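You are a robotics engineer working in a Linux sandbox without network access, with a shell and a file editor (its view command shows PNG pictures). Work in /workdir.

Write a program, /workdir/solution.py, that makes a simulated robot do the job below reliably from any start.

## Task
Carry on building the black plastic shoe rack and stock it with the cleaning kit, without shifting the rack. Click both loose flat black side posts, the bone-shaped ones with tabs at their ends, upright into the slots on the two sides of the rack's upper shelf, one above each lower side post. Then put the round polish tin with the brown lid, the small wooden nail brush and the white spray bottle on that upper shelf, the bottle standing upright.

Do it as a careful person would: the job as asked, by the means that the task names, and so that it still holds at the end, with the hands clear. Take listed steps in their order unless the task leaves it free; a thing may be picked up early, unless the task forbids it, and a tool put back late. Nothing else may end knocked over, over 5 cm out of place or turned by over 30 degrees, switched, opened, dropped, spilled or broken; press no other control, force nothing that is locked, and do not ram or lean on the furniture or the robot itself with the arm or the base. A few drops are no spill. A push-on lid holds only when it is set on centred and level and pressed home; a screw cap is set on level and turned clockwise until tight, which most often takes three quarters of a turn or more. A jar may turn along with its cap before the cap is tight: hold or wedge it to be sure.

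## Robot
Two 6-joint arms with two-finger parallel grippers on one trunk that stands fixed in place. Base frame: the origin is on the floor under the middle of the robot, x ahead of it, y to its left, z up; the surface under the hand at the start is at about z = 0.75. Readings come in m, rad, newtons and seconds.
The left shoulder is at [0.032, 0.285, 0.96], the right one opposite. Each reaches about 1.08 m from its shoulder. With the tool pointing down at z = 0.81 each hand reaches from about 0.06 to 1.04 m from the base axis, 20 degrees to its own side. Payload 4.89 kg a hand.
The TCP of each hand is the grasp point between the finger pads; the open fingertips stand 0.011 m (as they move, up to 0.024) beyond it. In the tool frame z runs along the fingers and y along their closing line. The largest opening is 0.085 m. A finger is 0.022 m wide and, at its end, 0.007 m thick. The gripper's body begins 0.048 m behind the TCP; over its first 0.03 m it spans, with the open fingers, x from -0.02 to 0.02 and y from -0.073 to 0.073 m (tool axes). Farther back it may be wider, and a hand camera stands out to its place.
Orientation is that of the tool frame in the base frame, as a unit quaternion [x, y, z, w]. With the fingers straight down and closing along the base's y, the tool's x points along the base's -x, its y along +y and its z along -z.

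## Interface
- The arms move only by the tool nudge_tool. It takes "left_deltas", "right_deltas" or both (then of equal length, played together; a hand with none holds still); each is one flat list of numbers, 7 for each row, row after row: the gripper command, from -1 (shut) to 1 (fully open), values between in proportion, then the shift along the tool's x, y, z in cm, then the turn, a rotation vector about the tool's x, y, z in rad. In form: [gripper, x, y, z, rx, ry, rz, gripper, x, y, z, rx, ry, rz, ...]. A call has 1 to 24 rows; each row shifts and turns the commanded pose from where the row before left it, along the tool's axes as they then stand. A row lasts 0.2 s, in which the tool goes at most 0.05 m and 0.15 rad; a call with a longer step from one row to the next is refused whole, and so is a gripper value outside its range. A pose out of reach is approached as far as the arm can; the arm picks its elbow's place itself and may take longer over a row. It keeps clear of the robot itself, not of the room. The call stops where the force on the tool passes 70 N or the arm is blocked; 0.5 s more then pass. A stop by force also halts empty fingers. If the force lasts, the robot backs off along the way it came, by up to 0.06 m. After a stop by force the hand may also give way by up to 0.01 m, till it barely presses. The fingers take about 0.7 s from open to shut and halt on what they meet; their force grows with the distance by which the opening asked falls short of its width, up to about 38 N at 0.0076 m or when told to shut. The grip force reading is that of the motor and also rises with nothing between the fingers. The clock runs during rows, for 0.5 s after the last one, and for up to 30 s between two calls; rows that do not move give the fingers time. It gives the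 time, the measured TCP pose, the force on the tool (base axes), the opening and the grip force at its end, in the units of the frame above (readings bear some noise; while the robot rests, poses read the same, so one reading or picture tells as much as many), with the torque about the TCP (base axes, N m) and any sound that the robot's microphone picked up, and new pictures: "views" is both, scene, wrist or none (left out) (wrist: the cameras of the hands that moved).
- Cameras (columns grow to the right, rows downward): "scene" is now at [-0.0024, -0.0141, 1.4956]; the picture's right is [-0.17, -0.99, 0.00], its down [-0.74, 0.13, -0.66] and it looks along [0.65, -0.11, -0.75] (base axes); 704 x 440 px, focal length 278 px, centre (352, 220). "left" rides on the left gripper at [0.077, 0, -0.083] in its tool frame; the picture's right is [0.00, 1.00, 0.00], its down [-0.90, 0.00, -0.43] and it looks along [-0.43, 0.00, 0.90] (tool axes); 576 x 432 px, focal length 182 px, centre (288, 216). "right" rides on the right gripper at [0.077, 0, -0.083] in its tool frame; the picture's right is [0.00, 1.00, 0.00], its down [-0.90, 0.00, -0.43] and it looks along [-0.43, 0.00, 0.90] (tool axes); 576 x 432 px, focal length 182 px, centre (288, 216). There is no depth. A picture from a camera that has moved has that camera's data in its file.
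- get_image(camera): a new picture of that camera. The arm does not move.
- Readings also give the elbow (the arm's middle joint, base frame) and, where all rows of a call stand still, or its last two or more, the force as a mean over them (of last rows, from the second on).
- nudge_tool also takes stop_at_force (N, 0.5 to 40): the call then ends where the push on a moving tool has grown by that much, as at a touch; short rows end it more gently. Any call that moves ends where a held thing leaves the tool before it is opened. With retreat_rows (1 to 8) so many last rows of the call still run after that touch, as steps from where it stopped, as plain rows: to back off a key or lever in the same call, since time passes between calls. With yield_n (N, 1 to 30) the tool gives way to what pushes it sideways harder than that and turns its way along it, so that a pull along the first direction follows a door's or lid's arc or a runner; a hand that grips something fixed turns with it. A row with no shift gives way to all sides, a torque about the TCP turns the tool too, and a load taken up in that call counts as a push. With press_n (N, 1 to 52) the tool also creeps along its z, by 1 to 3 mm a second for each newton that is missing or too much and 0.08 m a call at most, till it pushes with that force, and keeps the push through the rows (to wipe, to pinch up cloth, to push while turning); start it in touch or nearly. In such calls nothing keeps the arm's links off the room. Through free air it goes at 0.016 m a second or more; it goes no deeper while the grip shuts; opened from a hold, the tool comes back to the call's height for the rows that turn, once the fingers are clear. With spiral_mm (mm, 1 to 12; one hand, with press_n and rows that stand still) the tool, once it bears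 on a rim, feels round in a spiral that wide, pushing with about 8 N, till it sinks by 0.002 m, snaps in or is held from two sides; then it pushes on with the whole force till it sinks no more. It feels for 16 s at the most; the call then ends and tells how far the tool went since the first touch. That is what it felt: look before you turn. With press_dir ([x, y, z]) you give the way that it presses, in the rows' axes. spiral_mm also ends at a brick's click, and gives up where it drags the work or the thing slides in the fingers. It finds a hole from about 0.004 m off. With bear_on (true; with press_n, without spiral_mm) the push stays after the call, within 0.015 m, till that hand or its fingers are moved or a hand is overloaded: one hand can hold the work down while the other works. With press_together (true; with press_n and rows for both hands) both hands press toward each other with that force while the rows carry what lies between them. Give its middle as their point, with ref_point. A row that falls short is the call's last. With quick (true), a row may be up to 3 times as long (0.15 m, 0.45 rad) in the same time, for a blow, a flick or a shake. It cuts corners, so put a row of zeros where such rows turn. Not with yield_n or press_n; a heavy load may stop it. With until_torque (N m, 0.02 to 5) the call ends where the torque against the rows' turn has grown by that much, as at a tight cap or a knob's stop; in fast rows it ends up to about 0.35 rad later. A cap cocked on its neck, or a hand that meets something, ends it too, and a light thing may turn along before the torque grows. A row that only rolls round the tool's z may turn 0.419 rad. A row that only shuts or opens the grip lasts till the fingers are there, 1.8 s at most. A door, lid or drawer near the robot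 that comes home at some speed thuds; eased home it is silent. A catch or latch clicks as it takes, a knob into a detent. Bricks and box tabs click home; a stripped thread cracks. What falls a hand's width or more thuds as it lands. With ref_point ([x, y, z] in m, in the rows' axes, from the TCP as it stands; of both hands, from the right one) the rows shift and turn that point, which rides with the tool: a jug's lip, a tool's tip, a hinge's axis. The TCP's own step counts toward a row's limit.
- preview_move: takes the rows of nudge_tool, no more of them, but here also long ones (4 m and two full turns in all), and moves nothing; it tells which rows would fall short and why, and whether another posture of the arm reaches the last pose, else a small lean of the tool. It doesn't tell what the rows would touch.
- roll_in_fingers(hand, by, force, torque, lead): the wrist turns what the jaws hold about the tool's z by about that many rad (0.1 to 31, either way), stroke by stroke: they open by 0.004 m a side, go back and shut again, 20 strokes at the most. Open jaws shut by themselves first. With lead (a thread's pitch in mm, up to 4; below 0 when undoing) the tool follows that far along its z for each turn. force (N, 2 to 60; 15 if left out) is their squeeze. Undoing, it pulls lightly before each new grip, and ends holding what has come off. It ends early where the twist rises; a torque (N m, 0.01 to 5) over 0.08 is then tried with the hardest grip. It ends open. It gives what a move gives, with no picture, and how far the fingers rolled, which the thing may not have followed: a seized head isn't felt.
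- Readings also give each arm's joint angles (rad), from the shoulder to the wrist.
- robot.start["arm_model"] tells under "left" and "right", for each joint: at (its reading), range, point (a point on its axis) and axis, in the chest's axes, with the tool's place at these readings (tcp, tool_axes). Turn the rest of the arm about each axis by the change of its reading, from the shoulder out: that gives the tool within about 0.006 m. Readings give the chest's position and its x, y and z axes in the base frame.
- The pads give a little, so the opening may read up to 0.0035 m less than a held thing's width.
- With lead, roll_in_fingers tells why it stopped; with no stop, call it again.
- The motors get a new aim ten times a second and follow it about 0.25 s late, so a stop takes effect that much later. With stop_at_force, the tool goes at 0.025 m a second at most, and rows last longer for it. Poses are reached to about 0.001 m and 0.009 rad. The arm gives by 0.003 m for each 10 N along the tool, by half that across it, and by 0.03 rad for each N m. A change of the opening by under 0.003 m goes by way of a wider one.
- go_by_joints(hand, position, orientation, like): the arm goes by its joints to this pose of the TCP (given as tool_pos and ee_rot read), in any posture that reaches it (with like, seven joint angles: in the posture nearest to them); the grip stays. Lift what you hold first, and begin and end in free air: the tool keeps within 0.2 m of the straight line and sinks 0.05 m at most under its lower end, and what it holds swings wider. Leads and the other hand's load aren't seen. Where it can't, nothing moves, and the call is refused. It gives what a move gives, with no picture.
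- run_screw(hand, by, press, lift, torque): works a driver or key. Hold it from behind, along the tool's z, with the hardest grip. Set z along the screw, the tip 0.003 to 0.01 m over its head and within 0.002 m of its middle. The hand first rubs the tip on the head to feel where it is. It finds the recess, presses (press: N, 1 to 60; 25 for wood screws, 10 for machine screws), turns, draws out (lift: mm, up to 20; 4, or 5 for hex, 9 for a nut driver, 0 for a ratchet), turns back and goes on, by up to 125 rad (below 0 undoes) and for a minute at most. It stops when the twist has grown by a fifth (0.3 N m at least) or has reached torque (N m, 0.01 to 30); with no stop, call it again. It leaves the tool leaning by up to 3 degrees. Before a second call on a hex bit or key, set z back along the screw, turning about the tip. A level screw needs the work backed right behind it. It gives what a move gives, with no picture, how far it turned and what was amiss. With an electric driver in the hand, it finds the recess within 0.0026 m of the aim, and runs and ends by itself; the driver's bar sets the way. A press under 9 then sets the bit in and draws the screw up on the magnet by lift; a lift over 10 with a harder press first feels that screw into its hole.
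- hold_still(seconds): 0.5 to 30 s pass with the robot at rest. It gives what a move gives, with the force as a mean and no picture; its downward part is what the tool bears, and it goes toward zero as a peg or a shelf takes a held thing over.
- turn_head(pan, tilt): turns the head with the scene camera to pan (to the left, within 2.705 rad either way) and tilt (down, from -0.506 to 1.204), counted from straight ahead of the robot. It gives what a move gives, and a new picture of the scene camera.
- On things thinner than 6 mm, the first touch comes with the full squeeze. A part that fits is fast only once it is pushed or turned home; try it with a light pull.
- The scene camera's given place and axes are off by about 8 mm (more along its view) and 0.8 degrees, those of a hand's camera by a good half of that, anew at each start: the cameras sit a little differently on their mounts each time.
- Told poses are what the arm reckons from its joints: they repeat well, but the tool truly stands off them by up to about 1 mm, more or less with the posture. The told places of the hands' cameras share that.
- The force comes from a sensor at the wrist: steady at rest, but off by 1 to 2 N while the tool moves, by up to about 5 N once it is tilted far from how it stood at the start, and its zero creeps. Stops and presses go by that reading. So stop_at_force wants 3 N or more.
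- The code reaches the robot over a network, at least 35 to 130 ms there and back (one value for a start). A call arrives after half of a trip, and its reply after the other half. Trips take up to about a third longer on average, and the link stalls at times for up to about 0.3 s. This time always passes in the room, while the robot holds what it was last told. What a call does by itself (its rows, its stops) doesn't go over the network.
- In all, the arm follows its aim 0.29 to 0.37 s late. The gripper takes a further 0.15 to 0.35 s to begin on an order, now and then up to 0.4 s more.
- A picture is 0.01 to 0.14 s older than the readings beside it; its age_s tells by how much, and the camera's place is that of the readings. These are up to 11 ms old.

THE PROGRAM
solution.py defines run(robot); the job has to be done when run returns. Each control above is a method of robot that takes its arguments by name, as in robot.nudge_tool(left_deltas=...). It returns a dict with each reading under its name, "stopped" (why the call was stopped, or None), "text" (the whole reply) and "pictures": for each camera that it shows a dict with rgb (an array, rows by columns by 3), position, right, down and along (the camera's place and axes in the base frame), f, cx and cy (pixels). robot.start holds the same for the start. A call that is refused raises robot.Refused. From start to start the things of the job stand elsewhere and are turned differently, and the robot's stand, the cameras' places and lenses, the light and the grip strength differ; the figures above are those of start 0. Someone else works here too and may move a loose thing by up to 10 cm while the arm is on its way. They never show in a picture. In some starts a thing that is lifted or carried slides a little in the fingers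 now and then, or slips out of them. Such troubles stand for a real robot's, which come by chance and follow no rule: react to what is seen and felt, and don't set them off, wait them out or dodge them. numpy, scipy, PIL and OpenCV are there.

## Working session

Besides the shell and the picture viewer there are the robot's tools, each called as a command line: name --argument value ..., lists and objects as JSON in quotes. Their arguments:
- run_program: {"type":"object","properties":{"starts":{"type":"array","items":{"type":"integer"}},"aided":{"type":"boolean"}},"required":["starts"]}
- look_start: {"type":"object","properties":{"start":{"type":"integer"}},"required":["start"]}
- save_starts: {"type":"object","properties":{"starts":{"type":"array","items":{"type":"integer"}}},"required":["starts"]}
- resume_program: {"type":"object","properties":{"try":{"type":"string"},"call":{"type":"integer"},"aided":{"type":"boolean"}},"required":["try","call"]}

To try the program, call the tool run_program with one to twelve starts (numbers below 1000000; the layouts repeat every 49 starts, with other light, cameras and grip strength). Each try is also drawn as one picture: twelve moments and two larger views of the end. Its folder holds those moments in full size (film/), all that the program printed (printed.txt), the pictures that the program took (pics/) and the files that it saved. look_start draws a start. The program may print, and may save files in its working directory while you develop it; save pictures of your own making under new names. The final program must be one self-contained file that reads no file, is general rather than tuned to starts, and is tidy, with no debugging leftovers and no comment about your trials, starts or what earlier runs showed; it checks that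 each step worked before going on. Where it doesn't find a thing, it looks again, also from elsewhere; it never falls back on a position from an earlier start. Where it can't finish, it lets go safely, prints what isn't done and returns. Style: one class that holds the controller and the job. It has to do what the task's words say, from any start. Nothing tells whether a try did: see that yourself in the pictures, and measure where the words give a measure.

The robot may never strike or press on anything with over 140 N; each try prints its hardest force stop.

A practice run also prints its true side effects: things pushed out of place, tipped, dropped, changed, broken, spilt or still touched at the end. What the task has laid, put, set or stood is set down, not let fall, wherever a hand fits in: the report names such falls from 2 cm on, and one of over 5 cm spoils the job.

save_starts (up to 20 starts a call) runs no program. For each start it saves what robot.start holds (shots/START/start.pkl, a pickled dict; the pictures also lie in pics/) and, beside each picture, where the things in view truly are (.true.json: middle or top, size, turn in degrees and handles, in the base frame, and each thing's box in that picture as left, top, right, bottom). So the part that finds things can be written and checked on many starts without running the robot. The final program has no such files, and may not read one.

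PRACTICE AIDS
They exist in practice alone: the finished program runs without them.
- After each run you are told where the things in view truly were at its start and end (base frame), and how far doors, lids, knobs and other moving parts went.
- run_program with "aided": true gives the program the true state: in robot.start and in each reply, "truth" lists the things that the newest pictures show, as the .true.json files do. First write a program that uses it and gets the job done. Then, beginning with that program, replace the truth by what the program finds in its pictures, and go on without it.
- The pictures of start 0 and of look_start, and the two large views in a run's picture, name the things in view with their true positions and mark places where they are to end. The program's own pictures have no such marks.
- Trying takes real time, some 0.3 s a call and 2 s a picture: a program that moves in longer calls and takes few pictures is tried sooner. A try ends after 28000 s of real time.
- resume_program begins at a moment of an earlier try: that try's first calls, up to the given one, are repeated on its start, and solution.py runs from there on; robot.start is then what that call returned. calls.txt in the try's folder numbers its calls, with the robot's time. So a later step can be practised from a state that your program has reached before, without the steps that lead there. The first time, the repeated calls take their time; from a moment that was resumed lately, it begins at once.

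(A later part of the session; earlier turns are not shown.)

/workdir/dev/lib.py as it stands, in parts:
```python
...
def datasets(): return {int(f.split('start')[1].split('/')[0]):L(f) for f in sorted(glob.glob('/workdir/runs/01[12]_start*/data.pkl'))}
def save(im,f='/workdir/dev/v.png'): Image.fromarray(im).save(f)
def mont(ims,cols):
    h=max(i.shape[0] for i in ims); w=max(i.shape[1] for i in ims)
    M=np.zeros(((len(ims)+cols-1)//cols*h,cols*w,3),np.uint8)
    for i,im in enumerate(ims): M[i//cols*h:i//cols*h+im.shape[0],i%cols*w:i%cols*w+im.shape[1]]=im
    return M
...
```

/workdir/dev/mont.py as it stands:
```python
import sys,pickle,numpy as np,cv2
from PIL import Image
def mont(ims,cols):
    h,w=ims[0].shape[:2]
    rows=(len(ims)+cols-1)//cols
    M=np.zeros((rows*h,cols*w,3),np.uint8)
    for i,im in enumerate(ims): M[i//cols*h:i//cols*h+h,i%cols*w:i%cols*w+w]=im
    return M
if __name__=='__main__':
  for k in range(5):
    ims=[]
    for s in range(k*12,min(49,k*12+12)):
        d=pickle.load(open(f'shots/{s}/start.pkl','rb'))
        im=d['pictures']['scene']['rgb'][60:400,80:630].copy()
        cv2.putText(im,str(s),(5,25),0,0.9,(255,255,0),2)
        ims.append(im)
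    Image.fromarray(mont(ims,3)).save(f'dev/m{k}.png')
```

```bash
cd /workdir/dev; cat src/d_vision.py src/e_class_motion.py
```

```text
# ---------------------------------------------------------------- pictures

def make_view(picture, error=np.eye(4)):
    """A picture with its camera's pose, corrected by how the camera truly sits on its mount."""
    told = np.eye(4)
    told[:3] = np.column_stack([picture[k] for k in ("right", "down", "along", "position")])
    told = pose(told[:3, 3], rotvec(told))
    rgb = np.asarray(picture["rgb"], np.float32)
    return dict(rgb=rgb, grey=rgb.mean(2), camera=told @ error, tool=told @ inverse(CAMERA_MOUNT),
                focal=picture["f"], centre=np.array([picture["cx"], picture["cy"]]) - 0.5,
                hidden=np.zeros(rgb.shape[:2], np.uint8))


def project(view, points):
    local = apply(inverse(view["camera"]), points)
    return view["centre"] + view["focal"] * local[..., :2] / np.maximum(local[..., 2:], 0.005)


def lift(view, pixels, height):
    """Where the rays through some pixels meet a level plane."""
    flat = (np.asarray(pixels, float) - view["centre"]) / view["focal"]
    rays = np.concatenate([flat, np.ones_like(flat[..., :1])], -1) @ view["camera"][:3, :3].T
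    return view["camera"][:3, 3] + rays * (height - view["camera"][2, 3]) / np.minimum(rays[..., 2:], -0.05)


def sample(image, pixels, outside=0):
    pixels = np.asarray(pixels, np.float32)
    return cv2.remap(image, pixels[..., 0], pixels[..., 1], cv2.INTER_LINEAR,
                     borderMode=cv2.BORDER_CONSTANT, borderValue=(outside,) * 3)


def in_sight(view, pixels):
    return sample(view["hidden"], np.reshape(pixels, (1, -1, 2)), outside=255).reshape(np.shape(pixels)[:-1]) < 128


def edge_points(view, frame, edges, spacing=2.0):
    """Points along some edges of a model, with the picture direction that points out of it."""
    ends = project(view, apply(frame, edges))
    run = ends[:, 1] - ends[:, 0]
    length = np.linalg.norm(run, axis=1) + 1e-9
    counts = np.clip(np.round(length / spacing), 0, 80).astype(int)
    which = np.repeat(np.arange(len(edges)), counts)
    share = ((np.arange(len(which)) - np.repeat(np.cumsum(counts) - counts, counts) + 0.5) / counts[which])[:, None]
    points = edges[which, 0] * (1 - share) + edges[which, 1] * share
    return points, (run[:, ::-1] * [1, -1] / length[:, None])[which]


def outline(view, frame, parts):
    """Points on the silhouette of a body made of convex parts, and their outward directions."""
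    edges, hulls = [], []
    for part in parts:
        pixels = project(view, apply(frame, part))
        order = cv2.convexHull(pixels.astype(np.float32), clockwise=False, returnPoints=False)[:, 0]
        edges.append(np.stack([part[order], part[np.roll(order, -1)]], 1))
        hulls.append(pixels[order])
    points, normals = edge_points(view, frame, np.concatenate(edges))
    probes = project(view, apply(frame, points)) + 0.6 * normals
    free = np.ones(len(points), bool)
    for hull in hulls:
        outward = (np.roll(hull, -1, 0) - hull)[:, ::-1] * [1, -1]
        free &= (probes @ outward.T - np.sum(hull * outward, 1) > 0).any(1)
    return points[free], normals[free]


def edge_profiles(image, pixels, normals, reach):
    """The rise of the picture per pixel outward, at half-pixel steps along each normal."""
    steps = np.arange(-reach - 0.5, reach + 0.6, 0.5)
    line = pixels[:, None] + steps[:, None] * normals[:, None]
    aside = 0.7 * (normals[:, ::-1] * [1, -1])[:, None]
    values = sum(sample(image, line + k * aside) for k in (-1, 0, 1)) / 3
    return steps[1:-1], values[:, 2:] - values[:, :-2]


def find_edges(image, pixels, normals, reach, polarity):
    """For each point the offset of the best edge along its normal, and that edge's strength."""
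    steps, rise = edge_profiles(image, pixels, normals, reach)
    rise = rise * polarity if polarity else np.abs(rise)
    rise = rise.reshape(len(pixels), len(steps), -1).mean(2)
    peaks = (rise[:, 1:-1] >= rise[:, :-2]) & (rise[:, 1:-1] > rise[:, 2:])
    liking = peaks * np.sqrt(np.maximum(rise[:, 1:-1], 0)) * np.exp(-0.5 * (steps[1:-1] / reach) ** 2)
    at, rows = liking.argmax(1) + 1, np.arange(len(pixels))
    before, peak, after = (rise[rows, at + k] for k in (-1, 0, 1))
    offsets = steps[at] + 0.25 * (after - before) / np.maximum(2 * peak - before - after, 1e-3)
    return np.clip(offsets, -reach, reach), np.where(liking.max(1) > 0, peak, 0)


def fit(view, frame, shape, slack, reaches=(6, 4, 3, 2, 2), polarity=1, image="grey", faint=5.0):
    """Moves a model till its outline lies on the picture's edges.

    shape is a list of convex parts or an array of edges.  slack tells how far the pose may be off
    along and about the model's own axes (m, degrees).  polarity is 1 for a thing darker than its
    ground and 0 where that is not known.  Returns the pose and the share of the outline found.
    """
    scale = np.concatenate([slack[:3], np.radians(slack[3:]), [0.3]])
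    origin, amounts, support = frame, np.zeros(7), 0.0

    def moved(values):
        return origin @ pose(values[:3] * scale[:3], values[3:6] * scale[3:6])

    for reach in reaches:
        points, normals = (outline if isinstance(shape, list) else edge_points)(view, frame, shape)
        if len(points) < 8:
            return origin, 0.0
        pixels = project(view, apply(frame, points))
        seen = in_sight(view, pixels)
        if seen.sum() < max(8, 0.25 * len(points)):
            return origin, 0.0
        points, normals, pixels = points[seen], normals[seen], pixels[seen]
        offsets, strength = find_edges(view[image], pixels, normals, reach, polarity)
        found = np.clip(strength / faint - 0.5, 0, 1)
        targets = np.sum(pixels * normals, 1) + offsets

        def misfit(values):
            return np.sum(project(view, apply(moved(values), points)) * normals, 1) + values[6] * scale[6] - targets

        for spread in (reach, reach / 2, reach / 4):
            errors = misfit(amounts)
            slopes = np.column_stack([(misfit(amounts + 0.01 * e) - errors) / 0.01 for e in np.eye(7)])
            weights = found / (1 + (errors / spread) ** 2) ** 2 / max(spread, 0.5) ** 2
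            amounts = amounts - np.linalg.solve((slopes.T * weights) @ slopes + np.eye(7),
                                                (slopes.T * weights) @ errors + amounts)
        frame = moved(amounts)
        support = float(np.mean(found * (np.abs(misfit(amounts)) < 1.0)))
    return frame, support


class ShoeRackJob:
    """The controller and the job.  A step that goes wrong raises RuntimeError and is tried again."""

    def __init__(self, robot):
        self.robot = robot
        self.state = robot.start
        self.random = np.random.default_rng(0)
        self.grip = dict.fromkeys(HANDS, 1.0)
        self.camera_error = {}
        self.things = {}
        self.fixtures = [(np.eye(4), (-0.3, -0.6, 0.0), (0.17, 0.6, 0.83))]
        self.held = {}
        self.table = None

    # ------------------------------------------------------------ readings and plain moves

    def tool(self, hand):
        return pose(self.state[hand + "_tool_pos"], Rotation.from_quat(self.state[hand + "_ee_rot"]).as_rotvec())

    def opening(self, hand):
        return self.state[hand + "_opening"]

    def nudge(self, hand, rows, **options):
        """Plays rows of (shift in cm, turn in rad); returns why they were stopped, if they were."""
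        for first in range(0, len(rows), 24):
            deltas = [float(v) for row in rows[first:first + 24] for v in (self.grip[hand], *row)]
            self.state = self.robot.nudge_tool(**{hand + "_deltas": deltas}, **options)
            if self.state["stopped"]:
                return self.state["stopped"]
        return None

    def follow(self, hand, poses, rest=2, **options):
        steps = inverse(poses[:-1]) @ poses[1:]
        rows = np.column_stack([100 * steps[:, :3, 3], rotvec(steps)])
        return self.nudge(hand, np.vstack([rows, np.zeros((rest, 6))]), **options)

    def set_grip(self, hand, opening):
        self.grip[hand] = float(np.clip(2 * opening / FULL_OPENING - 1, -1, 1))
        self.nudge(hand, np.zeros((1, 6)))

    def move(self, hand, goal, step=0.02, path=None):
        """Moves through free air, by default in a straight line, and checks that the hand got there."""
        stopped = self.follow(hand, sweep(self.tool(hand), goal, step=step, **(path or {})))
        if stopped or distance(self.tool(hand), goal) > 0.006 or angle(self.tool(hand), goal) > 3:
            raise RuntimeError(f"the {hand} hand fell short: {stopped}")

    def feel(self, hand, goal, force=4.0, step=0.005):
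        """Moves in a straight line till it touches something; tells whether it did."""
        return bool(self.follow(hand, sweep(self.tool(hand), goal, step=step), rest=0, stop_at_force=force))

    # ------------------------------------------------------------ planning

    def clearance(self, hand, poses, opening, load=None, ignore=(), landing=False):
        """For each pose the least gap of arm, hand and load to anything, or to a joint's limit.

        load is (name, pose in the tool frame).  When landing, pads and load may touch what is below.
        """
        joints, arm = solve_arm(hand, poses)
        own = hand_balls(opening)
        low = np.arange(len(own)) < 4
        if load:
            balls = BALLS[kind(load[0])]
            own = np.vstack([own, np.column_stack([apply(load[1], balls[:, :3]), balls[:, 3]])])
            low = np.concatenate([low, np.ones(len(balls), bool)])
            ignore = (*ignore, load[0])
        balls = np.concatenate([place_balls(poses, own), arm], 1)
        high = balls[:, ~np.concatenate([low & landing, np.zeros(arm.shape[1], bool)])]
        gaps = [high[..., 2] - high[..., 3] - TABLE_Z,
                0.15 * (joints - JOINT_RANGE[0]) + 0.008, 0.15 * (JOINT_RANGE[1] - joints) + 0.008]
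        gaps += [gap_to_box(balls[:, :-4], *box) for box in self.fixtures]
        for name, frame in self.things.items():
            if name not in ignore:
                on_top = name == "rack" and poses[:, 2, 3].min() > SHELF_Z
                gaps += [gap_to_box(high if on_top else balls, frame, *box) for box in BOXES[kind(name)]]
        other = HANDS[hand == "left"]
        there = self.tool(other)[None]
        others = np.vstack([place_balls(there, hand_balls(FULL_OPENING))[0, 4:], solve_arm(other, there)[1][0]])
        apart = np.linalg.norm(balls[:, ::2, None, :3] - others[::2, :3], axis=-1)
        gaps.append((apart - balls[:, ::2, 3:] - others[::2, 3]).min(2) - 0.04)
        return np.concatenate(gaps, 1).min(1)

    def route(self, hand, start, goal, opening, load=None):
        """Searches for a short path with room around it; returns arguments for sweep, or None."""
        ends = self.clearance(hand, np.array([start, goal]), opening, load)
        least = min(0.012, ends.min() - 0.003)

        def cost(path):
            poses = sweep(start, goal, step=0.02, **path)
            gaps = self.clearance(hand, poses, opening, load)
            jumps = np.abs(np.diff(solve_arm(hand, poses)[0], axis=0)).max()
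            fault = np.maximum(least - gaps, 0).sum() + max(jumps - 0.4, 0)
            return (0.02 * len(poses) + 60 * np.sum(np.maximum(0.045 - gaps, 0) ** 2)
                    + (10 + 10 * fault if fault else 0))

        a, b = start[:3, 3], goal[:3, 3]
        paths = [dict(winding=winding, span=span,
                      vias=np.array([[*(a + (b - a) * t)[:2], max(height, (a + (b - a) * t)[2])] for t in (0.1, 0.9)]))
                 for winding in (0, -1, 1) for span in ((0.0, 1.0), (0.25, 0.75)) for height in (0, 1.0, 1.1, 1.2)]
        costs = [cost(path) for path in paths]
        for attempt in range(400):
            best = int(np.argmin(costs))
            if attempt >= 60 and costs[best] < 10:
                break
            parent = paths[best] if attempt % 2 else paths[self.random.integers(24)]
            span = np.clip(np.add(parent["span"], self.random.normal(0, 0.15, 2)), (0, 0.55), (0.45, 1))
            spread = self.random.choice([0.02, 0.05, 0.12])
            paths.append(dict(parent, span=span, vias=parent["vias"] + self.random.normal(0, spread, (2, 3))))
            costs.append(cost(paths[-1]))
        return paths[int(np.argmin(costs))] if min(costs) < 10 else None

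    def travel(self, hand, goal):
        """Takes the hand and what it holds to a pose, around whatever stands in the way."""
        load = self.held.get(hand)
        path = self.route(hand, self.tool(hand), goal, self.opening(hand), load)
        if path is None:
            raise RuntimeError(f"no free path for the {hand} hand")
        self.move(hand, goal, step=0.025 if load else 0.04, path=path)

    def park(self, hand):
        self.travel(hand, shift(0.46, 0.4 * SIDE[hand], 1.18) @ pointing(-45 * SIDE[hand], 10))
```

```bash
cd /workdir/dev; cat lib.py cal1.py collect.py show.py; ls; ls ../runs
```

```text
import glob,pickle,os,sys
from PIL import Image
def load_src(*names):
    return ''.join(open('/workdir/dev/src/'+n).read() for n in names)
PARTS=[os.path.basename(f) for f in sorted(glob.glob('/workdir/dev/src/[a-z]_*.py'))]
exec(compile(load_src(*PARTS),'sol','exec'))
np.set_printoptions(precision=3,suppress=True,linewidth=170)
def L(f): return pickle.load(open(f,'rb'))
def datasets(): return {int(f.split('start')[1].split('/')[0]):L(f) for f in sorted(glob.glob('/workdir/runs/01[12]_start*/data.pkl'))}
def save(im,f='/workdir/dev/v.png'): Image.fromarray(im).save(f)
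def mont(ims,cols):
    h=max(i.shape[0] for i in ims); w=max(i.shape[1] for i in ims)
    M=np.zeros(((len(ims)+cols-1)//cols*h,cols*w,3),np.uint8)
    for i,im in enumerate(ims): M[i//cols*h:i//cols*h+im.shape[0],i%cols*w:i%cols*w+im.shape[1]]=im
    return M
def draw(view,items,S=2,crop=None,g=0.7,text='',size=None):
    """items: list of (frame,shape,colour)"""
    im=(255*(np.clip(view['rgb'],0,255)/255)**g).astype(np.uint8)
    pts=[]
    for fr,sh,col in items:
        p,n=(outline if isinstance(sh,list) else edge_points)(view,fr,sh); pts.append((project(view,apply(fr,p)),col))
    if crop=='auto':
        a=np.vstack([p for p,_ in pts]); c=(a.min(0)+a.max(0))/2; r=np.ptp(a,axis=0).max()/2*1.15+5
        crop=[int(c[0]-r),int(c[1]-r),int(c[0]-r)+int(2*r),int(c[1]-r)+int(2*r)]
    if crop is None: crop=[0,0,im.shape[1],im.shape[0]]
    if size: S=size/(crop[2]-crop[0])
    M=np.array([[S,0,(0.5-crop[0])*S-0.5],[0,S,(0.5-crop[1])*S-0.5]])
    im=cv2.warpAffine(im,M,(int(round((crop[2]-crop[0])*S)),int(round((crop[3]-crop[1])*S))),flags=cv2.INTER_CUBIC)
    for p,col in pts:
        for u in p@M[:,:2].T+M[:,2]:
            if np.abs(u).max()<1e4: cv2.circle(im,(int(round(u[0])),int(round(u[1]))),1 if S>2.5 else 0,col,-1)
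    cv2.putText(im,text,(3,14),0,0.45,(255,0,0),1)
    return im
def rectify(view,frame,w,h,res,g=0.7):
    u=(np.arange(w)-w/2+0.5)*res; v=-(np.arange(h)-h/2+0.5)*res
    X=np.stack([*np.meshgrid(u,v),np.zeros((h,w))],-1); uv=project(view,apply(frame,X)).astype(np.float32)
    im=cv2.remap(view['rgb'],uv[...,0],uv[...,1],cv2.INTER_CUBIC)
    return (255*(np.clip(im,0,255)/255)**g).astype(np.uint8)
def grid(im,res,step=0.01):
    im=im.copy(); h,w=im.shape[:2]; ov=im.copy(); n=step/res
    for k in range(-40,41):
        x=int(round(w/2+k*n-0.5)); y=int(round(h/2-k*n-0.5)); c=(0,255,0) if k==0 else (255,0,0)
        if 0<=x<w: cv2.line(ov,(x,0),(x,h),c,1); cv2.putText(im,str(int(round(k*step*1000))),(x+2,12),0,0.4,(255,255,0),1)
        if 0<=y<h: cv2.line(ov,(0,y),(w,y),c,1); cv2.putText(im,str(int(round(k*step*1000))),(2,y-2),0,0.4,(255,255,0),1)
    return cv2.addWeighted(im,0.75,ov,0.25,0)
def d6(a,b):
    D=inverse(a)@b; return np.concatenate([D[:3,3]*1000,np.degrees(rotvec(D))])
from lib import *
D=datasets()
# initial finger edges from a picture, with a guessed tool x for each end
cam=CAMERA_MOUNT@shift(0.0021,-0.0019,0)
v0=dict(camera=cam,focal=182.5,centre=np.array([288,216.]))
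def at(u,v,x):
    r=cam[:3,:3]@[(u-288)/182.5,(v-216)/182.5,1]; return cam[:3,3]+r*(x-cam[0,3])/r[0]
S=[((198.5,258,.011),(203,252.5,.011)),((205.5,251,.011),(216,251,.011)),((217.5,253,.009),(221,271,-.007)),((220,279,-.011),(197,329,-.011)),
((162,300,.0075),(185,270,.0075)),((115,322,.0075),(136,316.5,.0075)),((20,388,.0135),(69,335,.0135)),((202,392,.015),(185.5,342,.015)),
((240.5,363,.02),(262,363,.02)),((265,363.5,.02),(286,370.5,.02)),((206,391,.03),(218,380,.03)),((221,378,.03),(235,372,.03))]
E0=np.array([[at(*a),at(*b)] for a,b in S])
def both(E): return np.concatenate([E,(E*[1,-1,1])[:,::-1]])
def calibrate(v,E):
    edges=apply(inverse(CAMERA_MOUNT),both(E))
    best=None
    for dx in np.arange(-6,7,3)*1e-3:
      for dy in np.arange(-6,7,3)*1e-3:
        f,s=fit(v,v['camera']@shift(dx,dy),edges,[.003]*3+[.1]*3,(8,5,3),faint=12)
        if best is None or s>best[1]: best=f,s
    f,s=fit(v,best[0],edges,[.003]*3+[.3]*3,(3,2,2),faint=12)
    return inverse(f)@v['camera'],s,f,edges
if __name__=='__main__':
  print(E0*1000)
  ims=[];out={}
  for s,d in D.items():
    for h in HANDS:
        v=make_view(d[h+'_post1']); err,sup,f,edges=calibrate(v,E0); out[s,h]=err
        print(s,h,d6(np.eye(4),err),round(sup,2))
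        if len(ims)<4: ims.append(draw(v,[(f,edges,(255,0,0))],1.6,[0,200,576,432]))
  save(mont(ims,2)); pickle.dump(out,open('cal0.pkl','wb'))
import pickle
def aim(cam, yaw, pitch=0.0):
    """tool pose whose camera is at cam, facing yaw, tilted pitch from straight down"""
    R=pointing(yaw,pitch-25.475); return pose(cam)@R@pose(-CAMERA_MOUNT[:3,3])
def run(robot):
    j=ShoeRackJob(robot); T={t['name']:t for t in robot.start['truth'] if 'centre' in t}
    out={}
    def pic(c,name):
        r=robot.get_image(camera=c); d=dict(r['pictures'][c]); d['truth']=r.get('truth'); d['cam']=c
        if c!='scene': d['opening']=j.opening(c)
        out[name]=d
    rc=np.array(T['middle rack shelf']['centre']); off=rc-[0.842,-0.127,0.906]
    j.things['rack']=shift(rc[0],rc[1],0.915)@turn(z=2)
    b=T['shoe cleaner spray bottle']; j.things['bottle']=shift(*b['centre'][:2],0.75)@turn(z=b['yaw'])@shift(0.007)
    br=T['nail brush']; j.things['brush']=shift(*br['centre'][:2],0.75)@turn(z=br['yaw'])
    j.things['tin']=shift(0.67+off[0],0.32+off[1],0.75)
    j.things['left post']=shift(0.489+off[0],0.193+off[1],0.7575)@turn(z=-20)
    j.things['right post']=shift(0.487+off[0],-0.365+off[1],0.7575)@turn(z=20)
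    out['things']=dict(j.things)
    def go(h,goal,name):
        if j.clearance(h,goal[None],j.opening(h))[0]<0.008: print('skip',name); return False
        try: j.travel(h,goal)
        except RuntimeError as e: print(name,e); return False
        pic(h,name); return True
    for h in HANDS: j.park(h)
    j.state=robot.turn_head(pan=-0.1,tilt=0.8)
    pic('scene','scene')
    for h in HANDS: pic(h,'home_'+h)
    for h in HANDS:
        P=j.things[h+' post']; y=heading(P); c=P[:3,3]
        go(h,aim(apply(P,[0.03,0,0.17]),y,0),h+'_post0')
        go(h,aim(apply(P,[0.03,0,0.13]),y+180-60*np.sign(y),-5) if 0 else aim(apply(P,[0,0.03*SIDE[h],0.15]),y+80*SIDE[h],5),h+'_post1')
        go(h,aim(apply(P,[0,0.06*SIDE[h],0.14]),y-80*SIDE[h],35),h+'_post2')
        go(h,P@shift(0.015,0,0.07)@pointing(0,18),h+'_post3')
        K=j.things['rack']; s=SIDE[h]
        go(h,aim(apply(K,[-0.13,0.13*s,0.2]),2-35*s,35),h+'_rack0')
        go(h,aim(apply(K,[-0.06,0.15*s,0.14]),2-80*s,35),h+'_rack1')
        if h=='left':
            go(h,aim(apply(j.things['tin'],[-0.03,0,0.17]),-10,20),'tin')
            go(h,aim(j.things['brush'][:3,3]+[-0.13,0.02,0.19],-10,45),'brush')
        B=j.things['bottle']
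        for sg in (1,-1):
            cam=apply(B,[0,0.2*sg,0.36]); d=B[:3,3]-cam; yaw=np.degrees(np.arctan2(d[1],d[0]))
            if abs((yaw+60*s+180)%360-180)<100 and go(h,aim(cam,yaw,45),h+'_bottle'): break
        for sg in (0,180):
            if abs((heading(B)+sg+30*s+180)%360-180)<90: go(h,B@turn(z=sg)@shift(0,0,0.235)@pointing(0,35)@shift(0,0,-0.085),h+'_bottlepre')
        j.park(h)
    pickle.dump(out,open('data.pkl','wb'))
import sys,pickle,numpy as np,cv2
from PIL import Image
sys.path.insert(0,'/workdir/dev')
from mont import mont
# usage: show.py out cols scale gamma files...
out,cols,sc,gam=sys.argv[1],int(sys.argv[2]),float(sys.argv[3]),float(sys.argv[4])
ims=[]
for f in sys.argv[5:]:
    crop=None
    if ':' in f: f,c=f.split(':'); crop=[int(v) for v in c.split(',')]
    im=pickle.load(open(f,'rb'))['rgb'] if f.endswith('pkl') else np.array(Image.open(f).convert('RGB'))
    if crop: im=im[crop[1]:crop[3],crop[0]:crop[2]]
    im=(255*(im/255.)**gam).astype(np.uint8)
    im=cv2.resize(im,None,fx=sc,fy=sc,interpolation=cv2.INTER_CUBIC if sc>=1 else cv2.INTER_AREA)
    if ims and im.shape!=ims[0].shape: im=cv2.resize(im,ims[0].shape[1::-1],interpolation=cv2.INTER_AREA)
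    cv2.putText(im,'/'.join(f.split('/')[-3:]).replace('runs/','').replace('/pics',''),(3,14),0,0.45,(255,255,0),1)
    ims.append(im)
Image.fromarray(mont(ims,cols)).save(out)
base.py
cal0.pkl
cal1.py
collect.py
e1.py
e2.py
e3.py
e4.py
e5.py
e6.py
e7.py
kin.py
lib.py
m0.png
m1.png
m2.png
m3.png
m4.png
mont.py
show.py
src
summ.py
summ2.py
t1.py
t2.py
t3.py
t4.py
t5.py
v.png
vis.py
004_start0
005_start0
006_start0
007_start0
008_start0
009_start0
010_start0
011_start0
011_start8
012_start1
012_start11
012_start13
012_start15
012_start17
012_start21
012_start23
012_start3
012_start41
012_start45
```

```bash
cd /workdir/dev; cat > t6.py <<'E'
from lib import *
D=datasets()
d=D[1]
print(d.keys())
ims=[(255*(d[k]['rgb']/255.)**0.7).astype(np.uint8) for k in ('home_left','home_right','left_post0','left_post1','left_post2','left_post3')]
save(mont(ims,3))
print(d['left_post0']['truth'])
E
python3 t6.py
```

```text
dict_keys(['things', 'scene', 'home_left', 'home_right', 'left_post0', 'left_post1', 'left_post2', 'left_post3', 'left_rack0', 'left_rack1', 'tin', 'brush', 'left_bottle', 'left_bottlepre', 'right_post0', 'right_post1', 'right_post2', 'right_post3', 'right_rack0', 'right_rack1', 'right_bottle', 'right_bottlepre'])
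[{'name': 'middle rack shelf', 'centre': [0.842, -0.077, 0.906], 'size': [0.252, 0.262, 0.017], 'yaw': -88.0, 'tilt': 0, 'foot_top_z': [0.898, 0.915]}, {'name': 'brown shoe polish tin', 'centre': [0.67, 0.37, 0.76], 'size': [0.072, 0.072, 0.02], 'yaw': -90.0, 'tilt': 0, 'foot_top_z': [0.75, 0.77]}, {'name': 'middle rack shelf', 'top': [0.842, -0.077, 0.915], 'size': [0.21, 0.23], 'yaw': -88.0}, {'name': 'nail brush', 'centre': [0.93, 0.25, 0.767], 'size': [0.095, 0.036, 0.034], 'yaw': -147.0, 'tilt': 0, 'foot_top_z': [0.75, 0.784]}, {'name': 'shoe cleaner spray bottle', 'centre': [0.483, 0.018, 0.872], 'size': [0.099, 0.05, 0.245], 'yaw': 45.0, 'tilt': 0, 'foot_top_z': [0.75, 0.995]}, {'name': 'loose side post', 'centre': [0.489, 0.243, 0.754], 'size': [0.008, 0.077, 0.159], 'yaw': -80.0, 'tilt': 90, 'foot_top_z': [0.75, 0.757]}, {'name': 'brown polish lid', 'centre': [0.67, 0.37, 0.769], 'size': [0.078, 0.076, 0.009], 'yaw': -90.0, 'tilt': 0, 'foot_top_z': [0.764, 0.773]}, {'name': 'spray trigger', 'centre': [0.464, -0.001, 0.948], 'handles': [[0.46, -0.005, 0.938]], 'moves': 'turns', 'axis': [0.7, -0.71, 0.0], 'pivot': [0.468, 0.004, 0.972], 'now': -0.0, 'shut_open': [0.0, 20.0]}, {'name': 'lower side post', 'centre': [0.784, 0.042, 0.832], 'size': [0.008, 0.077, 0.159], 'yaw': -88.0, 'tilt': 0, 'foot_top_z': [0.752, 0.911]}, {'name': 'bottom rack shelf', 'centre': [0.841, -0.077, 0.758], 'size': [0.252, 0.262, 0.017], 'yaw': -88.0, 'tilt': 0, 'foot_top_z': [0.75, 0.767]}, {'name': 'loose side post', 'centre': [0.487, -0.315, 0.754], 'size': [0.008, 0.077, 0.159], 'yaw': 110.0, 'tilt': 90, 'foot_top_z': [0.75, 0.757]}]
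```

View /workdir/dev/v.png

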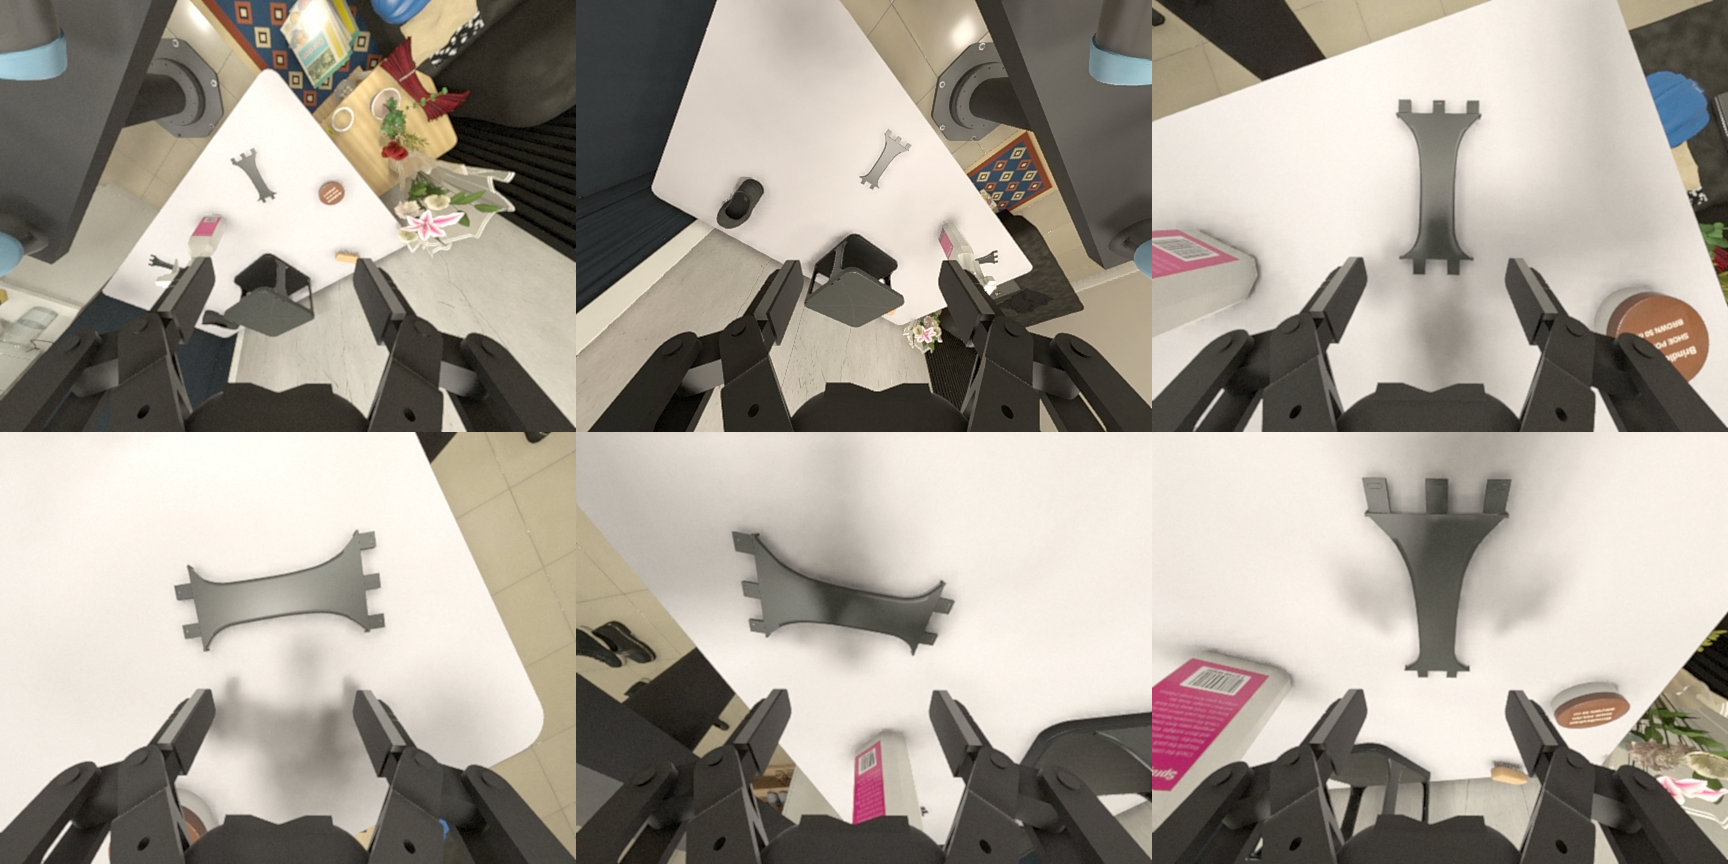

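```bash
cd /workdir/dev; cat > t6.py <<'E'
from lib import *
D=datasets()
d=D[1]
def cr(p,c,S,g=0.55):
    im=(255*(p['rgb'][c[1]:c[3],c[0]:c[2]]/255.)**g).astype(np.uint8); return cv2.resize(im,None,fx=S,fy=S,interpolation=cv2.INTER_CUBIC)
a=cr(d['left_post3'],(190,30,390,260),4); b=cr(d['left_post2'],(145,80,390,240),3.6); c=cr(d['left_post1'],(160,85,405,235),3.6)
save(mont([a,mont([b,c],1)],2))
E
python3 t6.py; python3 show.py m0.png 3 1 0.6 ../runs/005_start0/p_{grip,lift,up,over,side}.pkl ../runs/007_start0/p_a.pkl
```

```text
(no output)
```

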